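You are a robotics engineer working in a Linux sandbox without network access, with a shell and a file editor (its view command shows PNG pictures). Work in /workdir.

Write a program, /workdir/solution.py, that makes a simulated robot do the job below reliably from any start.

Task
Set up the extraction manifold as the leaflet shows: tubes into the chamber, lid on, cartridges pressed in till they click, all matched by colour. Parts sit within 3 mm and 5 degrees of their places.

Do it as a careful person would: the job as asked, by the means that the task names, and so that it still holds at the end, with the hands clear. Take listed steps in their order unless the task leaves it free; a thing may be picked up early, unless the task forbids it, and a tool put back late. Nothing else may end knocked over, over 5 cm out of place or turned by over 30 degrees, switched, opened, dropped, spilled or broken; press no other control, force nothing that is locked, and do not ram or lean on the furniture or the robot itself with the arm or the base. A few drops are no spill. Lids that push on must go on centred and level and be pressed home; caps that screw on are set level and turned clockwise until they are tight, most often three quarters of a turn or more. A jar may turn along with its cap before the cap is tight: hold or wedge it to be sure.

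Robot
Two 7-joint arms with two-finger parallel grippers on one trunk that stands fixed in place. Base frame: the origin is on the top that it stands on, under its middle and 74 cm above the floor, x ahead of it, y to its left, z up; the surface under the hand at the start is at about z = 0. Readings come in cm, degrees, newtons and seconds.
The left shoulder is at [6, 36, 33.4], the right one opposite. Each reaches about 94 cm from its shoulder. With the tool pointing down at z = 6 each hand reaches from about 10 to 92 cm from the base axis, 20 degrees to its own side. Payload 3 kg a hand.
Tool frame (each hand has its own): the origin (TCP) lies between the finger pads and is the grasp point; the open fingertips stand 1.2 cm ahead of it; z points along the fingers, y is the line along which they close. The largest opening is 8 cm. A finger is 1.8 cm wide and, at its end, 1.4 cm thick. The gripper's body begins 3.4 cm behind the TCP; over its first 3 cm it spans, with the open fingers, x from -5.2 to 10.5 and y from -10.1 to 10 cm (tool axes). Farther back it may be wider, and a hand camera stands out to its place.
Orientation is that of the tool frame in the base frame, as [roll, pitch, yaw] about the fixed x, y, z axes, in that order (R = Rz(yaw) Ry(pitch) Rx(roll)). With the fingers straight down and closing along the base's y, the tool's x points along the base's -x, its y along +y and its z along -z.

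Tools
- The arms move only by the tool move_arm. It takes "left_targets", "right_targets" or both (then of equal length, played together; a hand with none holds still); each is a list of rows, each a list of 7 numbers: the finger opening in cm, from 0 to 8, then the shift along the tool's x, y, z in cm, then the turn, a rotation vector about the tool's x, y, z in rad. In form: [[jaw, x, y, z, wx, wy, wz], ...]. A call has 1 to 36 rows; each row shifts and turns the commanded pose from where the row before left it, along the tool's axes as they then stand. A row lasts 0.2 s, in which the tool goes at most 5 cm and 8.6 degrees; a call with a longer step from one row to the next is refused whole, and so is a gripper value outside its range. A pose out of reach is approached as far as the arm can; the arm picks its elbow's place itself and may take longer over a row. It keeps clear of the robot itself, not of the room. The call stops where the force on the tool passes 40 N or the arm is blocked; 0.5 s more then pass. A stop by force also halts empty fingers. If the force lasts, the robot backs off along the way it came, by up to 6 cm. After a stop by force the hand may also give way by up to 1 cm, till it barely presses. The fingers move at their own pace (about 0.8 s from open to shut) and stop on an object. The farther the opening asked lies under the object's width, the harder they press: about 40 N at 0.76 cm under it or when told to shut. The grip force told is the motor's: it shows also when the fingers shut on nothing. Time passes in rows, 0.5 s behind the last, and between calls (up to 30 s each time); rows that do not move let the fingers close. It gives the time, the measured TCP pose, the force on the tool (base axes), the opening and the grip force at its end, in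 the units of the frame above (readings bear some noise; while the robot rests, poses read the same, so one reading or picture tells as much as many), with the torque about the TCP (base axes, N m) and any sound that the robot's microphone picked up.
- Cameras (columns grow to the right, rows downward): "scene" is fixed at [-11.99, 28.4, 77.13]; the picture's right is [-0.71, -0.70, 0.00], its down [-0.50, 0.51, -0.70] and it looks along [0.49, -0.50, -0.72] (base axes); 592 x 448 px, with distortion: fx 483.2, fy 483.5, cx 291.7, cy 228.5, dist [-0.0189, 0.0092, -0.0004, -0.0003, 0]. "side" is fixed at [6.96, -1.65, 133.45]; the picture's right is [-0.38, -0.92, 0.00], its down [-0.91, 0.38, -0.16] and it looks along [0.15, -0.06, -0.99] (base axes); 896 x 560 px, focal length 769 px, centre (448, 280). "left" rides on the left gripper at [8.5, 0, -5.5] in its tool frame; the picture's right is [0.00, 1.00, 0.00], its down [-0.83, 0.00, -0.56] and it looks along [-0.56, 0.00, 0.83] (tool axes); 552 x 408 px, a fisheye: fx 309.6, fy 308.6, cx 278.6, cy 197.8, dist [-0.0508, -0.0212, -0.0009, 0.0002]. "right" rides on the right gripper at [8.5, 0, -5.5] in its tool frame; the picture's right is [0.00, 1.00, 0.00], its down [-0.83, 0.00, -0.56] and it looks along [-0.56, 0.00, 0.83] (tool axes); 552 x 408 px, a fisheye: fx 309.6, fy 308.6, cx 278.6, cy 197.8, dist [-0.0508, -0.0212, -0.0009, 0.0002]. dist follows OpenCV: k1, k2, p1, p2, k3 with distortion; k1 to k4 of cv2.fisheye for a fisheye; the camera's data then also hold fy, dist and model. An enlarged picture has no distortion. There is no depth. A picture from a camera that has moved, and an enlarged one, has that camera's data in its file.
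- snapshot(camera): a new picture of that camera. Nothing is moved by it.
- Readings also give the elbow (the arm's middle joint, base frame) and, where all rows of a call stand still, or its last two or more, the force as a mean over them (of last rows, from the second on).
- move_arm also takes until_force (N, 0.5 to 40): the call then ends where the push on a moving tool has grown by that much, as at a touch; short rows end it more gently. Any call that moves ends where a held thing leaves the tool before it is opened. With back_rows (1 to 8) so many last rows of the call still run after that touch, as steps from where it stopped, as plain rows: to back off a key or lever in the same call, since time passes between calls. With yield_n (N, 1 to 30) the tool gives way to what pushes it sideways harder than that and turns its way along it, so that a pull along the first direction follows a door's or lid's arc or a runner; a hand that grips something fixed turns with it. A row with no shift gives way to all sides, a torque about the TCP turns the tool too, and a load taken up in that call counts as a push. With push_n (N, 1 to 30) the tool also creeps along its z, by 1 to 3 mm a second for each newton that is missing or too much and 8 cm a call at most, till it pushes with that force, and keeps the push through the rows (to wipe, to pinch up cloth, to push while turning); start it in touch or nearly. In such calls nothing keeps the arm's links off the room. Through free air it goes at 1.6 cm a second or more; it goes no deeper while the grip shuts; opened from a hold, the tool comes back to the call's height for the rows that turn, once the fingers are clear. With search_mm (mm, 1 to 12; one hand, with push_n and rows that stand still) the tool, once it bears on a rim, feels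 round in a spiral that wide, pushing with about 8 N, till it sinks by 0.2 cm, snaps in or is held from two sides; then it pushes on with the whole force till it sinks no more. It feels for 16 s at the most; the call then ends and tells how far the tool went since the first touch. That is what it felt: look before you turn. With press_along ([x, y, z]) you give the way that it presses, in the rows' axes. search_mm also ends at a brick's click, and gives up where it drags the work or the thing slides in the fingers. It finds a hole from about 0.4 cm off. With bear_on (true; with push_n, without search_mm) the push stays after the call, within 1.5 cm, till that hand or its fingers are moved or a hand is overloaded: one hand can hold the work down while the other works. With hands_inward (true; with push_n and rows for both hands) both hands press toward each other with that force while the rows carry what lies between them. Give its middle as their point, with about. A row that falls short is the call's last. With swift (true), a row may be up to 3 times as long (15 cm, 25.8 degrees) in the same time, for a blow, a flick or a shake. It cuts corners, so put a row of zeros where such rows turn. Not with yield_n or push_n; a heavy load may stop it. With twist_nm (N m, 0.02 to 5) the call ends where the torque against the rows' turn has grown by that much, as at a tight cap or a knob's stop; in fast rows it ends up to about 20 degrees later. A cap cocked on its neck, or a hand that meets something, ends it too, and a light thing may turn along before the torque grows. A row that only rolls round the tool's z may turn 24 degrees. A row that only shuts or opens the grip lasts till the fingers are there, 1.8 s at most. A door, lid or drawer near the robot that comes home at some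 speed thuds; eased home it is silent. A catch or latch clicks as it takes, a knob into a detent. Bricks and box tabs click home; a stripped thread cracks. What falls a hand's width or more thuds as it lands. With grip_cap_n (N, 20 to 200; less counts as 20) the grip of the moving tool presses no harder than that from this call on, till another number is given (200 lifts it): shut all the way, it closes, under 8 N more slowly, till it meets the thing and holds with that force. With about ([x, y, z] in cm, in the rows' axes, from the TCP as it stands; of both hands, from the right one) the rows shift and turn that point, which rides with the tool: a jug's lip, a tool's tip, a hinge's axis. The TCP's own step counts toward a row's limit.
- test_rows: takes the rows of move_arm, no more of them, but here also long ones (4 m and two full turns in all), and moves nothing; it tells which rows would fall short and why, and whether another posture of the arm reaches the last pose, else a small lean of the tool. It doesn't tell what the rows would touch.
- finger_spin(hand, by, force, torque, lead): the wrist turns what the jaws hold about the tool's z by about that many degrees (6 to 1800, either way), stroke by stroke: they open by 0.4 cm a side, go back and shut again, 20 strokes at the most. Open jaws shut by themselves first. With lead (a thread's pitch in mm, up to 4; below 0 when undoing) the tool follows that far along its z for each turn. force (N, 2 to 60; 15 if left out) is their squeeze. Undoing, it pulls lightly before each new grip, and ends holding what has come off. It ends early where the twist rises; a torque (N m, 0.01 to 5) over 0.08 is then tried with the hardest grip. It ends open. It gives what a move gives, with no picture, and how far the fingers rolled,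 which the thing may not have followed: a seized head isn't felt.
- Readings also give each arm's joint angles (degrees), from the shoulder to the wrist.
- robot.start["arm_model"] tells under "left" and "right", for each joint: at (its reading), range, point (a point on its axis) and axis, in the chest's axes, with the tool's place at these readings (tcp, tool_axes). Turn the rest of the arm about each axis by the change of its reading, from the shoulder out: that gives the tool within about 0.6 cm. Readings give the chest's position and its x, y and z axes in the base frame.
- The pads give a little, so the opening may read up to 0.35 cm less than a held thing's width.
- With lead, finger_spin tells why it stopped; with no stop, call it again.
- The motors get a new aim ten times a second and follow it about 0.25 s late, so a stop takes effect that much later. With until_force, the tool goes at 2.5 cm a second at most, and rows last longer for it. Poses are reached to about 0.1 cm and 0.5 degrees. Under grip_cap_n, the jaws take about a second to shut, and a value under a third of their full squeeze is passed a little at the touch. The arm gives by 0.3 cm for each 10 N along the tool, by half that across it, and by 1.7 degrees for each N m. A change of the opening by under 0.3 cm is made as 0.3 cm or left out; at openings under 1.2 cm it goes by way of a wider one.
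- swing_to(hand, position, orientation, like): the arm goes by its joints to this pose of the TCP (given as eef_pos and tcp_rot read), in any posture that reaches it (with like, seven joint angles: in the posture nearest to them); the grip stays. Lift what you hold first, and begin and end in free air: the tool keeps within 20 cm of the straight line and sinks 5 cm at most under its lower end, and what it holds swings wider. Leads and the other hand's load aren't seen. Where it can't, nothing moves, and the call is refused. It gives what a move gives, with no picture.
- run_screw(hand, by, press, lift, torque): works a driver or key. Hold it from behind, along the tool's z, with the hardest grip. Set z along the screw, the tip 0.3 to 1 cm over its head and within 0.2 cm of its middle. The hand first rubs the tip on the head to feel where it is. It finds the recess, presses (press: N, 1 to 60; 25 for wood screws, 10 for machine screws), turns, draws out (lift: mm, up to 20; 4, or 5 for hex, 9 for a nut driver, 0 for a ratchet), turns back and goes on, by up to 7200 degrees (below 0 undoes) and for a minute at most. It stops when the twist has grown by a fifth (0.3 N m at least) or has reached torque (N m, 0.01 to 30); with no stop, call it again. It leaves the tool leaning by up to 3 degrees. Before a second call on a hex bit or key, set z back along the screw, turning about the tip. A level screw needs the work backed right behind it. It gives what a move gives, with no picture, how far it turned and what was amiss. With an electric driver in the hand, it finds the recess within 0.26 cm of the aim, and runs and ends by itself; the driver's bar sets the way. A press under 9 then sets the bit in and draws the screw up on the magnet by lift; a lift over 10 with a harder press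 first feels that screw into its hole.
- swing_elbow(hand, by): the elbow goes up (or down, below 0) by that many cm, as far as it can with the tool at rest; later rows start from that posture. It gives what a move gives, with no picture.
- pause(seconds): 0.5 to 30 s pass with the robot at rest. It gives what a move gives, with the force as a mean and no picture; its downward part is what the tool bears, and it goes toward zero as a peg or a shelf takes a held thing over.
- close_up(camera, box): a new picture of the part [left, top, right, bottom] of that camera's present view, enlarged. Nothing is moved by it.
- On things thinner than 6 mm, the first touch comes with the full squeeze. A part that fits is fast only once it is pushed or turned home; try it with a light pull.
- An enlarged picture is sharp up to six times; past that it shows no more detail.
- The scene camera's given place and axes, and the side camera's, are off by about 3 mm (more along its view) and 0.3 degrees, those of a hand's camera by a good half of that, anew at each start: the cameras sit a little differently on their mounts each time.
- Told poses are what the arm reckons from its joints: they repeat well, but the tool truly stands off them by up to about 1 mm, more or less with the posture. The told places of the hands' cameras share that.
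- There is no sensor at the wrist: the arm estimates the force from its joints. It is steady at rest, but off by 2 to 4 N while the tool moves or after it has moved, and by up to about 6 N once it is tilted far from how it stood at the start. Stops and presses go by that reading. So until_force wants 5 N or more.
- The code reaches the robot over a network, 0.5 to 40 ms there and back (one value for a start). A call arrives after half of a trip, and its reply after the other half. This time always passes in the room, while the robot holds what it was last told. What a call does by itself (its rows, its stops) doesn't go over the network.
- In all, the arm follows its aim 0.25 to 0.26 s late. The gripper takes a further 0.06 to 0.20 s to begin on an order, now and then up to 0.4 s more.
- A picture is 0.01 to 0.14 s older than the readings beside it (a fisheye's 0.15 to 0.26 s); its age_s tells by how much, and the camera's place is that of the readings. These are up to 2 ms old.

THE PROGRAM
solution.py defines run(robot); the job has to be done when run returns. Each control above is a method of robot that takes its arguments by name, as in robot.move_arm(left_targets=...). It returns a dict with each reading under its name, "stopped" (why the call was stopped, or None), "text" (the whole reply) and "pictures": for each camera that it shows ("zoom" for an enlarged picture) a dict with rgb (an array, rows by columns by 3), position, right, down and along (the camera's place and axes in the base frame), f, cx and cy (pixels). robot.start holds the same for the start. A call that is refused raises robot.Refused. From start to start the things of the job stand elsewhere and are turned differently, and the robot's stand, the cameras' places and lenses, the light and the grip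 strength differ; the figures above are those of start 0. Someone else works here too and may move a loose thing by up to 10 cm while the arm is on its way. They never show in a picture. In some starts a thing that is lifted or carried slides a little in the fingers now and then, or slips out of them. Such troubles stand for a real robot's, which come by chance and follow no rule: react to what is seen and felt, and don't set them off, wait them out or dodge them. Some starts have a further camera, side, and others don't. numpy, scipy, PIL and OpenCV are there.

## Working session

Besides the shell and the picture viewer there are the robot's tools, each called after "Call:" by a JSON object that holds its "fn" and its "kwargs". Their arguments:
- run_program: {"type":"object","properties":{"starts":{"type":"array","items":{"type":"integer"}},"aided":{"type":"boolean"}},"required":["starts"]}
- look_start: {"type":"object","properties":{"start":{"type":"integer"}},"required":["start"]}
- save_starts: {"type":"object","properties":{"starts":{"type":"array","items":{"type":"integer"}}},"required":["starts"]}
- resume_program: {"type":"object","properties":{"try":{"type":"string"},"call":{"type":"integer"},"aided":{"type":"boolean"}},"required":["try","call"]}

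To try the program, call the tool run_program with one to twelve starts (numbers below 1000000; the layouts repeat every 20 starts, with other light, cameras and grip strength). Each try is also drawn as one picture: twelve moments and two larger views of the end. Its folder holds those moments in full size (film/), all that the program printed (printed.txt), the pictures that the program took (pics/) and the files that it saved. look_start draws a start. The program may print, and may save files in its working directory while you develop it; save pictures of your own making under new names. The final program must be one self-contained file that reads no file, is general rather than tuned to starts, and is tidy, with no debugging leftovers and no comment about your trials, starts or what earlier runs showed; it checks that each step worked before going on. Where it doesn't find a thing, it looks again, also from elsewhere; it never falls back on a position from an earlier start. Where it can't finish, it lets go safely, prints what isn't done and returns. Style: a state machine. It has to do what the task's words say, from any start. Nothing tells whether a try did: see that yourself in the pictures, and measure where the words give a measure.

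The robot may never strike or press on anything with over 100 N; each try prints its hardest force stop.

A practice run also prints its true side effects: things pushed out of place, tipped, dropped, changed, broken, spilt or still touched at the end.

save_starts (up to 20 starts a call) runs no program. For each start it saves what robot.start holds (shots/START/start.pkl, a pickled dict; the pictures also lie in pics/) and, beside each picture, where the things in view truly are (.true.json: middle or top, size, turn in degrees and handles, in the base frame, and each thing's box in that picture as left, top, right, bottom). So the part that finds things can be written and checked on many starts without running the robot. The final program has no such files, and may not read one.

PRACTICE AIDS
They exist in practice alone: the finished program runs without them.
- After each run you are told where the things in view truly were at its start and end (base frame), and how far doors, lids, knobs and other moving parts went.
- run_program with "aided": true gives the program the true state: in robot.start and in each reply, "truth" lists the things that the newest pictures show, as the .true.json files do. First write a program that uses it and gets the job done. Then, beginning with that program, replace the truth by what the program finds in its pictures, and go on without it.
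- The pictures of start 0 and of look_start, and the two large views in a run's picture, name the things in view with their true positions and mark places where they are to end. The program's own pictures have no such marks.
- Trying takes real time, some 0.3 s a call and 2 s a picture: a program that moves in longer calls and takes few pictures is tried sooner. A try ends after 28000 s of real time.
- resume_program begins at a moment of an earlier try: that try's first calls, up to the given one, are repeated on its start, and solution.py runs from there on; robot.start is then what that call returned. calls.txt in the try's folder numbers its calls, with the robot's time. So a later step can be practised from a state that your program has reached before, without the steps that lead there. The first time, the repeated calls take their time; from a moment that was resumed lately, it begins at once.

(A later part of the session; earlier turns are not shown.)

```bash
cd /workdir && cat src/k_job.py
```

```text
# --------------------------------------------------------------------------- the job

State = enum.Enum('State', 'PREPARE SURVEY CHOOSE INSPECT FETCH SET_DOWN HAND_OVER ALIGN LOWER '
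                           'FEEL PRESS LIFT_OFF LET_GO WITHDRAW CHECK STRAIGHTEN RESEAT RECOVER '
                           'GIVE_UP FINISH END')
SETBACKS_A_PART, SETBACKS_IN_ALL = 10, 28
SWINGS = sorted(itertools.product(range(-4, 5), (-1, 0, 1)),  # pitch and roll, the least first
                key=lambda swing: np.hypot(swing[0] / 1.8, swing[1]))
ASKEW = 2.0  # the lean of a seated cartridge from which on it is straightened
PRESSES = (20, 1.0), (30, 1.5), (36, 3.0)  # force, and how far past the seat the hand aims


class Job:
    """The state machine. Each state is a method that gives the next state or raises Trouble."""

    def __init__(self, robot):
        readings = dict(robot.start)
        self.arms = [Arm(robot, hand, readings) for hand in ('right', 'left')]
        self.bench = Bench()
        self.planner = Planner(self.bench, self.arms)
        self.pilot = Pilot(self.bench, self.planner)
        self.arm = self.part = self.pick = self.spin = None
        self.pictures, self.presses, self.in_doubt = [], [], True
        self.rounds = itertools.cycle(SURVEY_ROUNDS)
        self.setbacks, self.entries = collections.Counter(), collections.Counter()
        self.attempt = 0

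    def run(self):
        state = State.PREPARE
        while state is not State.END:
            self.entries[state, self.part] += 1
            self.attempt = self.entries[state, self.part]
            try:
                state = getattr(self, state.name.lower())()
            except Exception as trouble:
                print(f'{state.name.lower()}: {trouble}')
                state = self.after_trouble(state, trouble)
        left = [part.name for part in self.bench.parts if part not in self.bench.done]
        print('Not done: ' + ', '.join(left) + '.' if left else 'The manifold is set up.')

    def after_trouble(self, state, trouble):
        if state in (State.GIVE_UP, State.FINISH):
            return State(state.value + 1)
        if isinstance(trouble, OutOfReach):
            self.planner.shun(trouble.arm, trouble.pose)
        self.in_doubt |= not isinstance(trouble, OutOfReach)
        self.setbacks[self.part] += 1
        spent = (self.setbacks[self.part] > SETBACKS_A_PART
                 or sum(self.setbacks.values()) > SETBACKS_IN_ALL)
        return State.GIVE_UP if spent else State.RECOVER

    @property
    def loaded(self):
        return next((arm for arm in self.arms if arm.part is not None), None)

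    def prepare(self):
        """Both hands go up and out of the way."""
        for arm in self.arms:
            arm.follow([raised(arm.pose, max(0.0, 48 - arm.pose[2, 3]))])
        for arm in sorted(self.arms, key=lambda arm: -arm.side * arm.pose[1, 3]):
            self.pilot.park(arm)
        return State.SURVEY

    def survey(self):
        """Looks over the whole bench, and again from elsewhere while something is missing."""
        bench, loaded, pictures = self.bench, self.loaded, []
        for _ in SURVEY_ROUNDS:
            view = next(self.rounds)
            for arm in [loaded] if loaded else sorted(self.arms, key=lambda arm: arm.parked):
                pictures += self.pilot.overview(arm, *view)
            if bench.read(pictures, loaded and loaded.part):
                break
        else:
            bench.decoys.clear()
        if bench.lost:
            raise Trouble('the chamber is not found')
        self.in_doubt = False
        return State.CHOOSE

    def only_to_check(self, part):
        """Whether a part seems to be in; where checks keep failing, it is put in anew."""
        return self.bench.in_place(part) and self.setbacks[part] % 4 != 3

    def choose(self):
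        """Goes on with what is held, or plans the easiest part of the step that is due."""
        if self.loaded:
            self.arm = self.loaded
            if from_the_top(inv(self.arm.held)):
                return State.ALIGN
            return State.SET_DOWN if self.pick.regrip else State.HAND_OVER
        due = self.bench.due()
        if not due:
            return State.FINISH
        found = [part for part in due if part.pose is not None]
        for part in found:
            if self.only_to_check(part):
                self.part = part
                return State.CHECK
        for group in ([part for part in found if part.pose[2, 2] > 0.8], found):
            self.pick = cheapest([self.planner.pick(part) for part in group])[1]
            if self.pick is not None:
                self.arm, self.part = self.pick.arm, self.pick.part
                return State.INSPECT
        self.part = (found or due)[0]
        if found:
            self.planner.dare()
        raise Trouble(f'the {self.part.name} ' + ('cannot be reached' if found else 'is not found'))

    def confirm(self, thing, pictures, within):
        """Measures a thing anew; it has to be about where it was."""
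        before = apply(thing.pose, thing.MIDDLE)
        if (not self.bench.locate(thing, pictures)
                or np.linalg.norm(apply(thing.pose, thing.MIDDLE) - before) > within):
            raise Unseen(f'the {thing.name} is not where it was')

    def inspect(self):
        """Measures the part from close by, and for a lying one also what lies round it."""
        bench, part = self.bench, self.part
        lying = not from_the_top(self.pick.grip)
        hover = self.planner.aloft(drawn_back(part.pose @ self.pick.grip, RUN_UP), hand_skin(8.0))
        self.pictures = self.pilot.two_views(self.arm, hover, apply(part.pose, part.skin),
                                             4.0 if lying else 1.5)
        if not (bench.locate(part, self.pictures) or lying and bench.search(part, self.pictures)):
            if lying:
                bench.decoys[part].append(cylinder(4, 0, 3, *apply(part.pose, part.MIDDLE)[:2]))
            raise Trouble(f'the {part.name} is not where it was')
        if self.only_to_check(part):
            return State.CHECK
        if lying:
            for thing in (bench.tray, *bench.due()):
                if thing is not part and thing.pose is not None:
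                    bench.locate(thing, self.pictures)
            self.pick = self.planner.pick(part)[1]
            if self.pick is None:
                self.planner.dare()
                raise Trouble(f'the {part.name} cannot be reached')
            self.arm = self.pick.arm
        return State.FETCH

    def take(self):
        """Comes down on the part, looks once more, and shuts the fingers on it."""
        arm, part, grip, opening, width, _ = self.pick
        tool = part.pose @ grip
        start = raised(drawn_back(tool, RUN_UP), 1.0)
        self.pilot.travel(arm, self.planner.aloft(start, hand_skin(opening)), opening)
        arm.rehearse(start, drawn_back(tool, RUN_UP), tool)
        try:
            arm.creep(start)
            picture = arm.look(apply(part.pose, part.skin))
            if self.attempt % 3:
                self.confirm(part, [picture], 0.6)
            self.confirm(part, self.pictures + [picture], 0.6)
            tool = part.pose @ grip
            arm.creep(drawn_back(tool, RUN_UP), tool)
            arm.grasp(part, width)
        except Trouble:
            self.planner.shun(arm, tool)
            raise

    def fetch(self):
        """Takes the part and lifts it, unless it is a cartridge that only lacks its click."""
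        self.take()
        if isinstance(self.part, Cartridge) and self.bench.in_place(self.part, 1.0):
            self.presses = list(PRESSES)
            return State.PRESS
        self.arm.follow([raised(self.arm.pose, 3.0)], 0.6)
        self.pilot.rise(self.arm)
        return State.CHOOSE

    def set_down(self):
        """Lays what is held on a clear part of the bench."""
        arm = self.loaded
        tool = self.planner.clear_spot(arm)
        if tool is None:
            raise Trouble(f'there is no room to put the {arm.part.name} down')
        self.pilot.travel(arm, self.planner.aloft(tool, arm.skin()))
        arm.creep(raised(tool, 1.2))
        arm.press(1.8, 5, 0.1)
        arm.release(min(8.0, arm.width + 1.4))
        arm.creep(raised(arm.pose, 3.0))
        if self.attempt > 4:
            raise Trouble(f'no good grip on the {self.part.name} is found')
        return State.CHOOSE

    def hand_over(self):
        """The other hand takes the rod from the top, as it has to be held to go in."""
        giver, taker, rod = self.arm, self.planner.other(self.arm), self.part
        grip = self.planner.receiving(taker, rod)[1]
        poses = None if grip is None else self.planner.meeting(giver, rod, giver.held, grip)[1]
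        if poses is None or self.attempt % 3 == 0:
            return State.SET_DOWN
        giving, taking = poses
        grip = inv(giving @ giver.held) @ taking
        self.pilot.travel(giver, giving)
        self.pilot.travel(taker, drawn_back(taking, STAND_OFF), rod.OPEN_TO_TAKE, alone=False)
        pictures = []
        for arm, other, back in ((giver, taker, None), (taker, giver, None), (taker, giver, 3.2)):
            if back is not None:
                self.measure_offered(rod, pictures, (0.3, 0.15, 0.3, 1, 4, 1))
                taker.creep(drawn_back(rod.pose @ grip, back))
            pictures.append(arm.look(apply(rod.pose, rod.skin)))
            pictures[-1].blockers += other.body()
        self.measure_offered(rod, pictures[1:], (0.15, 0.15, 0.15, 1, 1, 1))
        taker.creep(drawn_back(rod.pose @ grip, RUN_UP), rod.pose @ grip)
        taker.grasp(rod, rod.WIDTH)
        giver.release(rod.OPEN_TO_TAKE)
        giver.follow([drawn_back(giver.pose, STAND_OFF)], 1.0)
        return State.CHOOSE

    def measure_offered(self, rod, pictures, slack):
        pose, share, hits = fit(rod, rod.pose, pictures, slack, reach=0.7)
        if not rod.agrees(pose, share, hits, pictures):
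            raise Trouble(f'the {rod.name} is not seen in the other hand')
        rod.pose = pose

    def aim(self, height):
        """The tool's pose that holds the part this high over its seat."""
        seat = self.bench.seat(self.part)
        return raised(seat @ turn('z', self.spin) @ inv(self.arm.held), height)

    def sight(self, within):
        """Measures the held part and the manifold in one picture."""
        arm, part, base = self.arm, self.part, self.bench.base()
        picture = arm.look(np.vstack([apply(thing.pose, thing.skin) for thing in (part, base)]))
        arm.refit(picture, self.bench.chamber.screens())
        self.confirm(base, [picture], within)

    def align(self):
        """Carries the part to the manifold and lines it up just over its seat."""
        arm, part = self.arm, self.part
        self.spin = self.planner.placing(arm, part, arm.held)[1]
        if self.spin is None or self.attempt % 6 == 0:
            return State.SET_DOWN
        self.pilot.travel(arm, self.planner.aloft(self.aim(part.VANTAGE), arm.skin()))
        self.sight(1.0)
        arm.rehearse(self.aim(0))
        arm.creep(self.aim(arm.part.pose[2, 3] - self.bench.seat(part)[2, 3]), self.aim(part.POISE))
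        for _ in range(3):
            if part is self.bench.lid:
                arm.refit(arm.look(apply(part.pose, part.skin)))
            else:
                self.sight(0.4)
            seat = self.bench.seat(part)
            foot = apply(inv(seat) @ part.pose, part.FOOT)
            if np.hypot(*foot[:2]) < part.TOLERANCE and tilt_between(part.pose, seat) < part.SKEW:
                break
            arm.creep(self.aim(part.POISE + 0.3), self.aim(part.POISE))
        return State.FEEL if isinstance(part, Cartridge) else State.LOWER

    def height(self):
        return self.part.pose[2, 3] - self.bench.seat(self.part)[2, 3]

    def lower(self):
        """Lowers a tube or the lid until it touches, and pushes it down the rest of the way."""
        arm, part = self.arm, self.part
        if not arm.press(self.height() + 0.9, 6, 0.2)['stopped'] or self.height() > part.ENTERED:
            return State.LIFT_OFF
        if part is self.bench.lid or self.height() > 0.15:
            arm.press(self.height() + 1.2, part.PUSH, 0.1)
        return State.LET_GO if self.height() < part.SEATED else State.LIFT_OFF

    def tap(self, pose):
        """Sets the cartridge's tip down lightly under a pose; gives the height where it stops."""
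        lifted = raised(self.arm.pose, 0.25)
        over = raised(pose, lifted[2, 3] - pose[2, 3])
        self.arm.follow([lifted, over, over], 0.5)
        self.arm.press(self.height() + 0.3, 10, 0.07)
        return self.height()

    def feel(self):
        """Taps the rim of the port, then swings the tip about its middle till it sinks in."""
        arm, poised = self.arm, self.arm.pose
        arm.clicked, self.presses = False, list(PRESSES)
        rim = self.tap(poised @ shift(0, 0.42, 0))
        for pitch, roll in SWINGS if 0.62 < rim < 1.1 else ():
            sunk = rim - self.tap(poised @ turn('y', pitch) @ turn('x', roll))
            if arm.clicked or sunk > 0.15:
                return State.PRESS
            if sunk < -0.2:
                break
        return State.LET_GO if arm.clicked else State.LIFT_OFF

    def port(self):
        """The point of the port's axis that is level with the cartridge's tip."""
        return apply(self.bench.seat(self.part), self.part.FOOT) + self.height() * UP

    def lean(self):
        """The turn about the port, in degrees, that would set the cartridge upright."""
        return np.degrees(np.cross(unit(self.part.pose[:3, 3] - self.port()), UP))

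    def set_upright(self):
        port, righting = self.port(), twist(np.r_[0, 0, 0, np.radians(self.lean())])
        self.arm.follow([shift(*port) @ righting @ shift(*-port) @ self.arm.pose])

    def press(self):
        """Rights the cartridge about its tip and presses it, harder each time, till it clicks.

        A tip that has entered the port sticks there, and drawing it back would lift the lid.
        """
        arm, part, deep = self.arm, self.part, self.height() < 0.15
        if arm.clicked:
            return State.LET_GO
        with contextlib.suppress(Unseen):
            self.sight(0.4)
        if deep and np.linalg.norm(apply(part.pose, part.FOOT) - self.port()) > 0.55:
            return State.LIFT_OFF
        if not self.presses:
            return State.LET_GO if self.bench.in_place(part, 0.7) else State.LIFT_OFF
        if np.linalg.norm(self.lean()) > 0.85 and self.height() < 0.75:
            self.set_upright()
        force, further = self.presses.pop(0)
        arm.press(self.height() + further, force, 0.07)
        return State.PRESS

    def lift_off(self):
        """Lifts a part that has missed its seat, to line it up anew."""
        self.arm.follow([raised(self.arm.pose, 1.0 + max(0.0, -self.height()))], 0.5)
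        if self.attempt % 3 == 0:
            raise Trouble(f'the {self.part.name} does not go in')
        return State.ALIGN

    def let_go(self):
        """Opens the fingers; round a cartridge they first sink, so as not to drag its flange."""
        arm, part = self.arm, self.part
        self.bench.placed.add(part)
        if part.SINK:
            arm.release(part.WIDTH + 0.2)
            arm.follow([raised(arm.pose, -part.SINK)])
        arm.release(part.OPEN_TO_LEAVE)
        return State.WITHDRAW

    def withdraw(self):
        """Lifts the open fingers away; if a flange comes along, they go back and step aside."""
        arm, part, low = self.arm, self.part, self.arm.pose
        if isinstance(part, Cartridge) and self.attempt % 4:
            rest = raised(self.bench.seat(part), max(0.0, self.height()))
            arm.creep(raised(low, rest[2, 3] - low[2, 3] - 0.42))
            pictures = [arm.look(apply(rest, part.skin))]
            pose, share, hits = fit(part, raised(rest, 0.15), pictures, NEAR_SEAT)
            if part.agrees(pose, share, hits, pictures) and pose[2, 3] - rest[2, 3] > 0.13:
                aside = np.clip((inv(arm.pose) @ pose)[1, 3], -0.5, 0.5)
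                arm.follow([low, low @ shift(0, aside, 0)], 0.3)
                return State.WITHDRAW
        arm.creep(raised(low, 3.7))
        return State.CHECK

    def check(self):
        """Looks whether the part sits in its place now that the hand has let go."""
        bench, part, base = self.bench, self.part, self.bench.base()
        view = self.planner.viewpoint(part)
        if view is None:
            raise Trouble(f'the {part.name} cannot be looked at')
        points = np.vstack([apply(thing.pose, thing.skin) for thing in (part, base)])
        pictures = self.pictures = self.pilot.two_views(*view, points)
        if part is not bench.lid:
            self.confirm(base, pictures, 1.0)
        if base is bench.lid:
            bench.put(base, fit(base, base.pose, pictures, NEAR_SEAT, bench.occluders(base))[0])
        part.pose, share, hits = fit(part, bench.seat(part), pictures, NEAR_SEAT,
                                     bench.occluders(part))
        if not (part.agrees(part.pose, 1.2 * share, hits, pictures) and bench.in_place(part)):
            raise Trouble(f'the {part.name} does not sit in its place')
        perched = base is bench.lid and base.perched()
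        askew = base is bench.lid and np.linalg.norm(self.lean()) > ASKEW
        if askew and not perched and self.entries[State.STRAIGHTEN, part] < 3:
            return State.STRAIGHTEN
        bench.done.add(part)
        bench.put(part, part.pose if part is bench.lid else bench.seat(part))
        self.planner.daring = 0.0
        return State.RESEAT if perched else State.CHOOSE

    def take_anew(self):
        self.pick = self.planner.pick(self.part)[1]
        if self.pick is None:
            raise Trouble(f'the {self.part.name} cannot be reached')
        self.arm = self.pick.arm
        self.take()

    def straighten(self):
        """Sets a cartridge upright that has clicked in askew."""
        self.take_anew()
        self.set_upright()
        return State.LET_GO

    def reseat(self):
        """Draws the lid off the rim into its seat, with its highest cartridge as a handle."""
        bench, lid = self.bench, self.bench.lid
        part = self.part = max(bench.done & set(bench.cartridges), key=lambda c: c.pose[2, 3])
        bench.done.remove(part)
        if self.attempt > 4:
            raise Trouble('the lid rests on the rim')
        self.take_anew()
        arm, port = self.arm, (PLACES[part.colour], 0, 0)
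        way = apply(bench.seat(lid), port) - apply(lid.pose, port)
        arm.follow([shift(*1.25 * way[:2], 0) @ arm.pose], 0.1)
        arm.press(0.6 - way[2], 15, 0.07)
        arm.follow([shift(*-0.25 * way[:2], 0) @ arm.pose], 0.1)
        bench.put(lid, bench.seat(lid))
        return State.LET_GO

    def recover(self):
        """Draws the hands clear, so that the bench can be looked over again."""
        for arm in sorted(self.arms, key=lambda arm: arm.part is not None):
            if not arm.parked:
                if arm.part is None:
                    arm.follow([drawn_back(arm.pose, 3.5)], 1.0)
                self.pilot.park(arm)
        return State.SURVEY if self.in_doubt else State.CHOOSE

    def give_up(self):
        self.recover()
        if self.loaded:
            self.set_down()
        return State.FINISH

    def finish(self):
        for arm in self.arms:
            if arm.part is None:
                self.pilot.park(arm)
        return State.END


def run(robot):
    Job(robot).run()
```

```bash
cd /workdir && cat src/g_hands.py src/h_bench.py
```

```text
# --------------------------------------------------------------------------- the hands

class Trouble(Exception):
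    """A step did not go as it should."""


class Refusal(Trouble):
    """The robot did not accept a call."""


class Unseen(Trouble):
    """A picture does not show a thing where it should be."""


class OutOfReach(Trouble):
    """An arm does not get to a pose, and nothing has been disturbed."""

    def __init__(self, arm, pose):
        super().__init__(f'the {arm.hand} hand does not get where it is needed')
        self.arm, self.pose = arm, pose


class Arm:
    """One arm with its gripper and camera, and the part that it carries."""

    def __init__(self, robot, hand, readings):
        self.robot, self.hand, self.readings = robot, hand, readings
        self.kinematics = Kinematics(robot.start, hand)
        self.side = self.kinematics.side
        self.lens = robot.start['pictures'][hand]
        camera = shift(*self.lens['position'])
        camera[:3, :3] = np.transpose([self.lens[axis] for axis in ('right', 'down', 'along')])
        self.mount = inv(self.pose) @ camera
        self.gains = None
        self.opening, self.gripped = 8.0, 0.0
        self.part = self.held = self.taken = None
        self.parked = self.still = self.calibrated = self.clicked = False

    @property
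    def pose(self):
        pose = shift(*self.readings[self.hand + '_eef_pos'])
        angles = self.readings[self.hand + '_tcp_rot']
        pose[:3, :3] = Rotation.from_euler('xyz', angles, degrees=True).as_matrix()
        return pose

    @property
    def joints(self):
        return np.array(self.readings[self.hand + '_joint angles'])

    @property
    def width(self):
        return self.readings[self.hand + '_grip_width']

    def body(self):
        return placed(PALM + finger_solids(self.width), self.pose)

    def skin(self):
        """Points all over the hand and its part, in the tool's frame."""
        skin = hand_skin(self.width)
        return skin if self.part is None else np.vstack([skin, apply(self.held, self.part.skin)])

    def call(self, control, **arguments):
        try:
            reply = getattr(self.robot, control)(**arguments)
        except self.robot.Refused as refusal:
            raise Refusal(f'the {self.hand} arm refused a move: {refusal}')
        self.readings.update(reply)
        self.still = control == 'pause'
        self.clicked |= any(sound in str(reply.get('heard')) for sound in ('snap', 'click'))
        if self.part is not None:
            part = self.part
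            part.pose = self.pose @ self.held
            if self.width < self.gripped - 0.7:
                self.part = part.pose = None
                raise Trouble(f'the {part.name} slipped out of the fingers')
        return reply

    def rows(self, poses, pace):
        rows, at = [], self.pose
        for goal in poses:
            distance, angle = gap(at, goal)
            count = int(np.ceil(max(distance / pace, angle / 8, 1)))
            stops = [blend(at, goal, i / count) for i in range(count + 1)]
            rows += [[self.opening, *step_between(a, b).tolist()] for a, b in zip(stops, stops[1:])]
            at = goal
        return rows

    def follow(self, poses, pace=4.0, **limits):
        """Goes through the poses by 'pace' cm a row; gives the last reply."""
        rows = self.rows(poses, pace)
        self.parked = False
        for first in range(0, len(rows), 36):
            reply = self.call('move_arm', **{self.hand + '_targets': rows[first:first + 36]},
                              **limits)
            if reply['stopped']:
                break
        return reply

    def swing(self, pose, posture):
        angles = Rotation.from_matrix(pose[:3, :3]).as_euler('xyz', degrees=True)
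        self.call('swing_to', hand=self.hand, position=pose[:3, 3].tolist(),
                  orientation=angles.tolist(), like=posture.tolist())

    def is_at(self, pose, within=0.4):
        distance, angle = gap(self.pose, pose)
        return distance < within and angle < 7 * within

    def rehearse(self, *poses):
        rows = self.rows(poses, 3.0)[:36]
        if 'fall short' in self.robot.test_rows(**{self.hand + '_targets': rows})['text']:
            raise OutOfReach(self, poses[-1])

    def creep(self, *poses):
        """Goes slowly through poses near things, and backs off from any touch."""
        start = self.pose
        if self.follow(poses, 0.5, until_force=9)['stopped'] and not self.is_at(poses[-1], 0.3):
            gone = gap(start, self.pose)[0]
            self.follow([blend(self.pose, start, min(1.0, 1.5 / (gone + 0.01)))], 1.0)
            raise Trouble(f'the {self.hand} hand touched something on its way')
        if not self.is_at(poses[-1]):
            raise Trouble(f'the {self.hand} hand fell short')

    def press(self, depth, force, pace):
        """Goes straight down until the push has grown by the force; gives the reply."""
        goal = raised(self.pose, -depth)
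        reply = self.follow([goal], pace, until_force=force)
        give = self.pose[2, 3] - goal[2, 3]
        if not reply['stopped'] and give > 0.15:
            self.follow([raised(self.pose, give)], 0.5)
        return reply

    def set_fingers(self, opening, **limits):
        self.opening = opening
        self.follow([self.pose], **limits)

    def grasp(self, part, width):
        """Shuts the fingers, softly at first; they have to stop at the part's width."""
        opening = self.opening
        for squeeze in (20, 200):
            self.set_fingers(0.0, grip_cap_n=squeeze)
        if abs(self.width - width) > 0.35:
            self.set_fingers(opening)
            raise Trouble(f'the fingers missed the {part.name}')
        held = inv(self.pose) @ part.pose
        self.held = self.taken = part.centred(held) if width == part.WIDTH else held
        self.part, self.gripped, self.clicked = part, self.width, False

    def release(self, opening):
        self.part = None
        self.set_fingers(opening)

    def window(self, points, margin):
        """The box in the fisheye picture that holds the points with a margin in cm."""
        local = apply(inv(self.pose @ self.mount), np.atleast_2d(points))
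        off_axis = np.hypot(local[:, :1], local[:, 1:2]) + 1e-9
        angle = np.arctan2(off_axis, local[:, 2:])
        angle *= 1 + self.lens['dist'][0] * angle ** 2 + self.lens['dist'][1] * angle ** 4
        centre = self.lens['cx'], self.lens['cy']
        pixels = centre + self.lens['f'] * angle * local[:, :2] / off_axis
        border = self.lens['f'] * margin / np.linalg.norm(local, axis=1, keepdims=True)
        low = np.clip((pixels - border).min(0), [70, 0], [420, 320])
        high = np.clip((pixels + border).max(0), low + 60, [484, 384])
        return [int(v) for v in (*low, *high)]

    def zoom(self, window):
        if not self.still:
            self.call('pause', seconds=0.5)
        return self.robot.close_up(camera=self.hand, box=window)['pictures']['zoom']

    def develop(self, data, tool):
        return Picture(data, tool @ self.mount, self.gains, placed(finger_solids(self.width), tool))

    def look(self, points, margin=1.0):
        data = self.zoom(self.window(points, margin))
        return self.develop(data, self.pose)

    def calibrate(self):
        """Finds how the camera sits on its mount, from the sight of the open finger pads."""
        windows = [self.window(apply(self.pose, [0, y, 0.2]), 1.7) for y in (-4.4, 4.4)]
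        pictures = [Picture(self.zoom(window), np.eye(4), 1) for window in windows]
        pads, errors = Pads(self.mount), itertools.product((-0.7, -0.35, 0, 0.35, 0.7), repeat=3)
        pose = max((fit(pads, shift(*error), pictures, [0.18] * 6) for error in errors),
                   key=lambda found: found[1])[0]
        pose, share, _ = fit(pads, shift(*pose[:3, 3]), pictures, [0.18] * 6)
        if share > 0.8:
            self.mount, self.calibrated = self.mount @ inv(pose), True

    def refit(self, picture, screens=()):
        """Measures how the part sits in the fingers: as it was taken, slid, or pivoted."""
        part, fits = self.part, []
        changes = [(0.08, np.eye(4), part.SNUG)]
        changes += [(0.0, shift(aside, 0, 0), part.SLID) for aside in (0, -0.7, 0.7)]
        changes += [(-0.05, turn('y', angle), part.SLID) for angle in part.PIVOTS]
        for slides in ((0.6, 0, -0.5, -1.0), (1.2, 1.7, 2.2)):
            guesses = [(bonus, raised(self.pose @ change @ self.taken, slide), slack)
                       for bonus, change, slack in changes for slide in slides]
            for bonus, guess, slack in guesses + [(0.0, part.pose, part.SLID)]:
                pose, share, hits = fit(part, guess, [picture], slack, screens, 0.45)
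                if part.agrees(pose, 1.2 * share, hits, [picture]):
                    fits.append((share + bonus, pose))
            if fits:
                break
        else:
            raise Unseen(f'the {part.name} is not seen in the fingers')
        part.pose = max(fits, key=lambda found: found[0])[1]
        self.held = inv(self.pose) @ part.pose


# --------------------------------------------------------------------------- the bench

FIXTURES = [box((-20, 120), (-100, 100), (-10, 0)), box((-5, 8), (-5, 5), (0, 70)),
            cylinder(11.7, 0, 40, 6, 36), cylinder(11.7, 0, 40, 6, -36)]


class Bench:
    """What is known of the things on the bench."""

    def __init__(self):
        self.chamber, self.lid = Chamber('chamber'), Lid('lid')
        self.leaflet = Leaflet('leaflet')
        self.tubes = [Tube(f'{colour} tube', colour) for colour in COLOURS]
        self.cartridges = [Cartridge(f'{colour} cartridge', colour) for colour in COLOURS]
        self.tray, self.holder = Tray('tray'), Holder('tube holder')
        self.parts = [*self.tubes, self.lid, *self.cartridges]
        self.things = [self.chamber, self.leaflet, self.tray, self.holder, *self.parts]
        self.placed, self.done = set(), set()
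        self.decoys = collections.defaultdict(list)
        self.lost = True

    def due(self):
        """The parts of the first step that is not finished."""
        for step in (self.tubes, [self.lid], self.cartridges):
            if left := [part for part in step if part not in self.done]:
                return left
        return []

    def base(self):
        """What shows where the manifold stands."""
        return self.lid if self.lid in self.done else self.chamber

    def seat(self, part):
        """Where a part belongs."""
        if part is self.lid:
            return self.chamber.pose @ shift(0, 0, part.SEAT)
        base = self.lid if part in self.cartridges else self.chamber
        return base.pose @ shift(PLACES[part.colour], 0, part.SEAT)

    def in_place(self, part, within=0.35):
        """Whether a part is at its seat.

        A cartridge is judged by its tip, which snaps in. The lid hides the chamber, so it is
        judged mainly by its height: it only sinks where its lip fits.
        """
        seat = self.seat(part)
        if part is self.lid:
            distance, angle = gap(part.pose, seat)
            return distance < 1.0 and angle < 6 and not part.perched()
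        point, tilt = (part.FOOT, 20) if isinstance(part, Cartridge) else (part.MIDDLE, 6)
        distance = np.linalg.norm(apply(part.pose, point) - apply(seat, point))
        return distance < within and tilt_between(part.pose, seat) < tilt

    def bodies(self, *but):
        return [solid for thing in self.things if thing not in but for solid in thing.body()]

    def obstacles(self, *but):
        return FIXTURES + self.bodies(*but)

    def occluders(self, thing):
        return [solid for other in self.things if other is not thing for solid in other.screens()]

    def deck(self):
        """The height of the tallest loose thing, wherever it may stand by now."""
        if self.placed & set(self.cartridges):
            return Lid.SEAT + Cartridge.SEAT
        return Lid.SEAT + Lid.PORT if self.lid in self.placed else Chamber.RIM

    def guesses(self, thing, pictures):
        screen = self.leaflet.body()
        if thing is self.chamber:
            heights = thing.RACK, Tube.SEAT + Tube.MIDDLE[2]
            return [pose for z in heights for pose in row_guesses(pictures, 0, z, screen)]
        if thing is self.lid:
            levels = [(z, 3.3) for z in (0, Board.TOP, 2.0, thing.SEAT, thing.SEAT + 0.6)]
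            if thing in self.done:
                levels = [(thing.SEAT, 3.3), (thing.SEAT, Cartridge.SEAT + Cartridge.MIDDLE[2])]
            return [pose for level in levels for pose in row_guesses(pictures, *level, screen)]
        if isinstance(thing, Board):
            return board_guesses(pictures, thing, self.tray.body() if thing is self.holder else [])
        return rod_guesses(pictures, thing, screen + self.look_alikes(thing))

    def look_alikes(self, rod):
        """Solids round whatever else bears the colour of this tube or cartridge."""
        twin = self.cartridges[COLOURS.index(rod.colour)]
        likes = [(self.lid, cylinder(1.0, 2.3, 3.9, PLACES[rod.colour])),
                 (self.chamber, box((-9.3, 9.3), (-4.3, 4.3), (0, Chamber.RIM))),
                 (twin, cylinder(1.1, -4, -0.8))]
        return self.decoys[rod] + [solid.moved(thing.pose) for thing, solid in likes
                                   if thing is not rod and thing.pose is not None]

    def locate(self, thing, pictures):
        """Measures a thing where it was last; tells whether it is still there."""
        pose = best_fit(thing, [thing.pose], pictures, self.occluders(thing), doubt=thing.doubt)
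        if pose is None:
            thing.doubt /= 2
        return self.put(thing, pose)

    def search(self, thing, pictures):
        """Looks for a thing anywhere in the pictures; tells whether it is found."""
        guesses = [*self.guesses(thing, pictures)] + ([] if thing.pose is None else [thing.pose])
        taken = self.look_alikes(thing) if isinstance(thing, Rod) else []
        pose = best_fit(thing, guesses, pictures, self.occluders(thing), taken)
        if pose is None and taken and thing in self.due() and self.base().pose is not None:
            holes = [self.base().pose @ shift(x, 0, thing.SEAT + 0.2) for x in PLACES.values()]
            pose = best_fit(thing, holes, pictures, self.occluders(thing))
        return self.put(thing, pose)

    def sunk(self, points):
        """How deep points seem to lie in the bench or in a board."""
        ground = np.zeros(len(points))
        for board in (self.tray, self.holder):
            if board.pose is not None:
                beyond = np.abs(apply(inv(board.pose), points)[:, :2]) - board.HALF
                ground[beyond.max(1) < -0.4] = board.TOP
        return (ground - points[:, 2]).max()

    def put(self, thing, pose):
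        """Notes a thing's pose, if there is one; what is already assembled goes with it."""
        if pose is None:
            return False
        if isinstance(thing, Rod) and pose[2, 2] < 0.7:
            pose = raised(pose, np.clip(self.sunk(apply(pose, thing.skin)), 0, 0.35))
        thing.pose = pose
        if thing is self.base():
            if thing is self.lid and gap(pose, self.seat(thing))[0] > 0.7:
                self.chamber.pose = flat(*pose[:2, 3], 0, yaw_of(pose))
            for part in self.done - {self.lid}:
                part.pose = self.seat(part)
        return True

    def read(self, pictures, held=None):
        """Finds everything afresh; tells whether the manifold and all that is due are found."""
        find_leaflet(self.leaflet, pictures)
        things = [self.lid, self.chamber, *self.cartridges, self.tray, self.holder, *self.tubes]
        loose = set(things) - self.done - {self.chamber, held}
        for thing in loose:
            thing.pose = None
        found = [thing for thing in things
                 if (thing in loose or thing is self.base()) and self.search(thing, pictures)]
        self.lost = self.base() not in found
        wanted = [] if held else [self.leaflet, *self.due()]
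        return not self.lost and all(thing.pose is not None for thing in wanted)
```

```bash
cd /workdir && cat src/c_solids.py src/e_things.py
```

```text
# --------------------------------------------------------------------------- solids

class Solid:
    """A box, or with a radius a cylinder along its z."""

    def __init__(self, pose, half, radius=0.0):
        self.pose, self.back, self.half, self.radius = pose, inv(pose), np.array(half), radius
        self.extent = self.half + [radius, radius, 0]
        span = np.abs(pose[:3, :3]) @ self.extent
        self.low, self.high = pose[:3, 3] - span, pose[:3, 3] + span

    def moved(self, pose):
        return Solid(pose @ self.pose, self.half, self.radius)

    def own_distance(self, local):
        q = np.abs(local) - self.half
        across = (np.hypot(np.maximum(q[..., 0], 0), np.maximum(q[..., 1], 0))
                  + np.minimum(np.maximum(q[..., 0], q[..., 1]), 0) - self.radius)
        return (np.hypot(np.maximum(across, 0), np.maximum(q[..., 2], 0))
                + np.minimum(np.maximum(across, q[..., 2]), 0))

    def distance(self, points):
        return self.own_distance(apply(self.back, points))

    def hides(self, eye, points, margin=0.0):
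        """Which of the points lie behind this solid, seen from the eye."""
        origin = apply(self.back, eye)
        ray = apply(self.back, points) - origin + 1e-9
        ends = (np.array([-1, 1])[:, None, None] * (self.extent + margin) - origin) / ray
        enter, leave = np.maximum(ends.min(0).max(1), 0), np.minimum(ends.max(0).min(1), 1)
        hit = enter < leave
        if self.radius and hit.any():
            nearest = -(ray[:, :2] @ origin[:2]) / (ray[:, :2] ** 2).sum(1)
            spot = origin[:2] + np.clip(nearest, enter, leave)[:, None] * ray[:, :2]
            hit &= np.hypot(*spot.T) < self.radius + margin
        return hit

    def skin(self, spacing):
        """Points all over the surface."""
        axes = [np.linspace(-e, e, int(np.ceil(2 * e / spacing)) + 1) for e in self.extent]
        grid = np.stack(np.meshgrid(*axes), -1).reshape(-1, 3)
        grid = grid[np.isclose(np.abs(grid), self.extent).any(1)]
        if self.radius:
            grid[:, :2] /= np.maximum(1, np.hypot(*grid[:, :2].T) / self.radius)[:, None]
        return apply(self.pose, grid)


def box(x, y, z):
    """A box by its spans along the three axes."""
    spans = np.array([x, y, z], float)
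    return Solid(shift(*spans.mean(1)), np.ptp(spans, axis=1) / 2)


def cylinder(radius, low, high, x=0.0, y=0.0):
    return Solid(shift(x, y, (low + high) / 2), (0, 0, (high - low) / 2), radius)


def placed(solids, pose):
    return [solid.moved(pose) for solid in solids]


def near(solids, points, margin):
    """The solids that may come within the margin of the points."""
    low, high = points.min(0) - margin, points.max(0) + margin
    return [solid for solid in solids if (solid.low < high).all() and (solid.high > low).all()]


def clearance(points, solids, enough=3.0):
    """The least distance from the points to the solids, as far as it is under 'enough'."""
    points = np.atleast_2d(points)
    return min([enough] + [solid.distance(points).min() for solid in near(solids, points, enough)])


def finger_solids(opening):
    solids = []
    for side in (1, -1):
        finger = shift(0, side * opening / 2, 0) @ turn('z', 90 - 90 * side)
        slope = shift(0, 1.42, -0.3) @ turn('x', 30)
        solids += placed([box((-0.9, 0.9), (0, 1.42), (-0.55, 1.2)),
                          box((-1.0, 1.0), (-0.8, 0), (-3.4, 0)).moved(slope)], finger)
    return solids


PALM = [box((-2.5, 2.5), (-10.1, 10.1), (-11.5, -3.4)),
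        box((-5.3, -2.4), (-1.8, 1.8), (-8.6, -4.2)),
        box((2.4, 10.7), (-1.8, 1.8), (-9.6, -4.1)),
        cylinder(4.8, -24, -11.5),
        box((-3, 3), (0, 9.2), (-15.5, -11.5))]
PALM_SKIN = np.vstack([solid.skin(1.3 if solid.pose[2, 3] > -10 else 2.5) for solid in PALM])
WRIST_SKIN = cylinder(6.0, -5.5, 13).skin(1.5)


@functools.cache
def finger_skin(opening):
    return np.vstack([solid.skin(0.45) for solid in finger_solids(opening)])


def hand_skin(opening):
    return np.vstack([PALM_SKIN, finger_skin(round(opening, 1))])


# --------------------------------------------------------------------------- the things

PLACES = {'red': -6.0, 'yellow': -2.0, 'green': 2.0, 'blue': 6.0}
RESTS, LOOSE = (0.5, 0.5, 0.06, 0.2, 0.2, 5), (0.7, 0.7, 0.7, 12, 12, 5)
NEAR_SEAT = 0.3, 0.3, 0.3, 3, 3, 1


class Pads:
    """The open finger pads as their own camera should see them."""

    def __init__(self, mount):
        rows = []
        for side in (1, -1):
            for a, b, outward in (((-0.88, 4.05, -0.52), (-0.88, 4.75, -0.52), (-1, 0, 0)),
                                  ((-0.88, 4.0, -0.48), (-0.88, 4.0, 0.05), (0, -1, 0)),
                                  ((0.88, 4.1, 0.99), (0.88, 4.75, 0.99), (0, 0, 1)),
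                                  ((0.88, 4.955, -0.4), (0.88, 4.955, 0.75), (0, 1, 0)),
                                  ((-0.8, 4.82, -0.52), (0.7, 4.82, -0.52), (0, 1, 0))):
                a, b, outward = np.array([a, b, outward]) * [1, side, 1]
                rows.append(line(apply(inv(mount), a), apply(inv(mount), b),
                                 outward @ mount[:3, :3], 'dark', 12))
        self.rows = np.vstack(rows)

    def outline(self, eye):
        return self.rows


class Thing:
    """Something on the bench: its pose once it is found, its outline and its solids."""
    MIDDLE, SHARE, GUESSES = (0, 0, 0), 0.35, 24
    solids = ()
    doubt = 0.0  # how much better than usual a fit has to be to show that it has not moved

    def __init__(self, name, colour=None):
        self.name, self.colour, self.pose = name, colour, None

    def body(self):
        return [] if self.pose is None else placed(self.solids, self.pose)

    def screens(self):
        """Those of its solids that cannot be seen through."""
        return self.body()

    def skin(self):
        return np.vstack([solid.skin(0.9) for solid in self.solids])

    def settle(self, pose):
        """A guess of its pose set onto its support, and how far that may be off."""
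        return flat(*pose[:2, 3], 0, yaw_of(pose)), RESTS

    def agrees(self, pose, share, hits, pictures):
        """Whether a fit is good enough to be believed."""
        return share > self.SHARE and hits > 25

    def mistakable(self, pose):
        """Other poses in which it looks much the same."""
        return []


class Board(Thing):
    """A slate-blue plate with something standing on it."""
    TOP, HALF, GUESSES = 0.8, (0, 0), 60

    def outline(self, eye):
        return frame(*self.HALF, self.TOP - 0.1, 'slate')


class Holder(Board):
    HALF = 9.5, 4
    solids = [box((-9.5, 9.5), (-4, 4), (0, Board.TOP)), box((-8.5, 8.5), (-1.7, 1.7), (0, 3.4))]


class Tray(Board):
    HALF, PEGS = (10, 7.2), [(x, 5.2) for x in (-6.6, -2.2, 2.2, 6.6)]
    solids = ([box((-10, 10), (-7.2, 7.2), (0, Board.TOP))]
              + [cylinder(0.75, 0, 1.9, *peg) for peg in PEGS])

    def outline(self, eye):
        return np.vstack([super().outline(eye)]
                         + [arc((*peg, 1.9), 0.25, 'dark', count=6) for peg in self.PEGS])

    def mistakable(self, pose):
        return [pose @ turn('z', 180)]


class Leaflet(Thing):
    """Its frame is at its lower front edge, with x into the stand."""
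    LEAN, WIDTH, LENGTH, SHARE = 30, 42, 29.7, 0.62

    def outline(self, eye):
        side = self.LENGTH * turn('y', self.LEAN)[:3, 2]
        corners = np.array([[0, -0.5, 0], [0, 0.5, 0]]) * self.WIDTH
        return np.vstack([line(corner, corner + side, corner, 'any', 30) for corner in corners])

    def span(self, low, high):
        """Covers wherever the sheet can reach, given the part of it that was seen."""
        sheet = box((-0.2, 12), (min(low, high - self.WIDTH) - 0.5,
                                 max(high, low + self.WIDTH) + 0.5), (-1, 31))
        self.solids = [sheet.moved(turn('y', self.LEAN))]


class Chamber(Thing):
    RACK, RIM, SHARE = 4.62, 9.6, 0.3
    GAUGE = box((9, 13), (-2.4, 2.4), (3, 9))
    BRIM = ([box((-9.1, 9.1), (y - 0.4, y + 0.4), (9.3, 9.6)) for y in (-3.7, 3.7)]
            + [box((x - 0.4, x + 0.4), (-4.1, 4.1), (9.3, 9.6)) for x in (-8.7, 8.7)])
    doubt = 0.15
    solids = [box((-9, 9), (3.5, 4), (0, RIM)), box((-9, 9), (-4, -3.5), (0, RIM)),
              box((8.5, 9), (-4, 4), (0, RIM)), box((-9, -8.5), (-4, 4), (0, RIM)),
              box((-9.4, 9.4), (-4.4, 4.4), (0, 1)), GAUGE]

    def screens(self):
        return [] if self.pose is None else placed(self.BRIM, self.pose)

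    def outline(self, eye):
        foot = frame(9.37, 4.37, 0.08, 'dark', count=20)
        rows = [foot[((eye - foot[:, :3]) * unit(foot[:, 6:9])).sum(1) > 1]]
        for colour, x in PLACES.items():
            rows += [arc((x, 0, self.RACK), 1.475, colour),
                     arc((x, 0, self.RACK), 1.0, colour, (-1, 0), count=12)]
        rows = np.vstack(rows)
        return np.vstack([rows[~self.GAUGE.hides(eye, rows[:, :3])],
                          frame(9.02, 4.02, 9.55, 'mint'), frame(8.38, 3.38, 9.55, 'mint', -1)])


class Lid(Thing):
    """Its frame is under its lip. It is taken by two ports, the middle ones if they can be."""
    PLATE, BAR, PORT, PITCH = 1.4, 2.63, 3.57, 4.0
    SEAT, SHARE = 9.0, 0.5
    WIDTH, OPEN_TO_TAKE, OPEN_TO_LEAVE, SINK, SPINS = 5.4, 6.6, 6.4, 0.0, (0,)
    SNUG, SLID, PIVOTS = (0.06, 0.25, 0.25, 4, 1, 3), (0.1, 0.5, 0.4, 12, 2, 6), (-15, 15)
    VANTAGE, POISE, FOOT, TOLERANCE, SKEW = 10.5, 1.6, (0, 0, 0), 0.07, 1.2
    ENTERED, SEATED, PUSH = 0.4, 0.22, 22
    solids = ([box((-9, 9), (-4, 4), (0, PLATE)), box((-8, 8), (-1.3, 1.3), (PLATE, BAR))]
              + [cylinder(0.7, 2.6, 3.6, x) for x in PLACES.values()])

    def settle(self, pose):
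        for support in (0, Board.TOP, self.SEAT):
            if abs(pose[2, 3] - support) < 0.25 and tilt_between(pose, np.eye(4)) < 1.2:
                return flat(*pose[:2, 3], support, yaw_of(pose)), RESTS
        return pose, LOOSE

    def perched(self):
        """Whether a corner stands so high that its lip has to be on the chamber's rim."""
        return self.body()[0].high[2] > self.SEAT + self.PLATE + 0.33

    def top_grips(self, lean):
        """Cost and grip of the ways to take it from above."""
        tips = 1.2 * np.cos(np.radians(lean)) + 0.9 * abs(np.sin(np.radians(lean)))
        return [(6.0 * (x != 0), pointing_down((x, 0, self.BAR + 0.14 + tips), yaw, lean))
                for x in (0, -self.PITCH, self.PITCH) for yaw in (90, -90)]

    def centred(self, held):
        """Its pose in the tool's frame once the pads have shut on it."""
        return shift(0, self.PITCH * round(held[1, 3] / self.PITCH) - held[1, 3], 0) @ held

    def outline(self, eye):
        rows = [frame(9.05, 4.01, 1.23, 'any', count=6)]
        for colour, x in PLACES.items():
            port = Barrel(eye, 0.672, x)
            rows += [port.rear(self.PORT, 1, colour), port.front(self.BAR, -1, colour),
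                     port.sides(self.BAR, self.PORT, colour, 3)]
        return np.vstack(rows)


class Rod(Thing):
    """A tube or a cartridge. Its frame is at its mouth, with z out of it."""
    RADIUS, STORED = 0.8, 8.3
    WIDTH, OPEN_TO_TAKE, SPINS = 1.6, 3.2, range(0, 360, 15)
    SNUG, SLID = (0.08, 0.04, 0.25, 0.6, 3, 1), (0.4, 0.04, 0.3, 0.6, 10, 1)
    PIVOTS = -27, -19, -10, 10, 19, 27

    def settle(self, pose):
        return pose, (0.5, 0.5, 0.1, 2, 2, 1) if pose[2, 2] > 0.98 else (*LOOSE[:5], 1)

    def top_grips(self, lean):
        """Cost and grip of the ways to take it from above."""
        return [(0.0, pointing_down((0, 0, -self.GRIP), 0, lean))]

    def centred(self, held):
        """Its pose in the tool's frame once the pads have shut on it."""
        axis, depth = held[:3, 2], held[:3, 2] @ held[:3, 3]
        x, _, z = apply(held, [0, 0, -depth])
        return shift(x, 0, z) @ turn('y', np.degrees(np.arctan2(*axis[::2]))) @ shift(0, 0, depth)

    def mistakable(self, pose):
        middle = shift(*self.MIDDLE)
        return [] if pose[2, 2] > 0.7 else [pose @ middle @ turn('x', 180) @ inv(middle)]

    def agrees(self, pose, share, hits, pictures):
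        band = apply(pose, self.MIDDLE)
        misses = (np.cross(band - p.eye, p.rays(p.patches(self.colour))) for p in pictures)
        return (super().agrees(pose, share, hits, pictures)
                and any((np.linalg.norm(miss, axis=1) < 1.1).any() for miss in misses))


class Tube(Rod):
    LENGTH, BAND = 7.5, (-2.27, -0.73)
    MIDDLE, SEAT, SHARE = (0, 0, -1.5), 8.55, 0.42
    GRIP, OPEN_TO_LEAVE, SINK = 0.4, 2.2, 0.0
    VANTAGE, POISE, FOOT, TOLERANCE, SKEW = 10.5, 4.6, (0, 0, -LENGTH), 0.12, 2.0
    ENTERED, SEATED, PUSH = 3.2, 0.4, 12
    solids = [cylinder(Rod.RADIUS, -LENGTH, 0)]

    def outline(self, eye):
        band, glass = Barrel(eye, 0.805), Barrel(eye, 0.76)
        low, high = self.BAND
        ball = (0.8 - self.LENGTH) * UP
        view = unit(eye - ball)
        side = unit(np.cross(UP, view))
        angles = np.linspace(-1.2, 1.2, 9)[:, None]
        spokes = np.cos(angles) * np.cross(side, view) + np.sin(angles) * side
        return np.vstack([band.sides(low, high, self.colour, 8),
                          band.front(low, -1, self.colour), band.front(high, 1, self.colour),
                          arc((0, 0, 0), 0.78, 'any', count=16), glass.sides(ball[2], low, 'any'),
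                          edges(ball + 0.76 * spokes, np.cross(view, spokes), spokes, 'any')])


class Cartridge(Rod):
    LENGTH, BAND, BODY = 7.3, (-3.4, -1.45), -6.4
    MIDDLE, SEAT, SHARE = (0, 0, -2.4), 10.05, 0.52
    GRIP, OPEN_TO_LEAVE, SINK = 1.4, 2.8, 0.3
    VANTAGE, POISE, FOOT, TOLERANCE, SKEW = 4.0, 1.35, (0, 0, -LENGTH), 0.07, 2.0
    FLANGE = cylinder(1.05, -0.2, 0)
    solids = [FLANGE, cylinder(Rod.RADIUS, BODY, 0), cylinder(0.2, -LENGTH, BODY)]

    def outline(self, eye):
        band, body, flange, tip = (Barrel(eye, radius) for radius in (0.795, 0.795, 1.053, 0.19))
        low, high = self.BAND
        barrel = np.vstack([band.sides(low, high, self.colour, 8),
                            band.front(low, -1, self.colour), band.front(high, 1, self.colour),
                            body.sides(self.BODY, low, 'any'), body.front(self.BODY, -1, 'any')])
        nose = tip.sides(-self.LENGTH, self.BODY, 'any', 6)
        rows = [barrel[~self.FLANGE.hides(eye, barrel[:, :3], 0.05)],
                nose[~self.solids[1].hides(eye, nose[:, :3], 0.05)], flange.front(-0.05, 1, 'any')]
        if eye[2] > 0.19 * np.hypot(*eye[:2]):
            rows += [arc((0, 0, 0), 0.62, 'dark', count=16), flange.rear(-0.05, 1, 'any')]
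        return np.vstack(rows)
```

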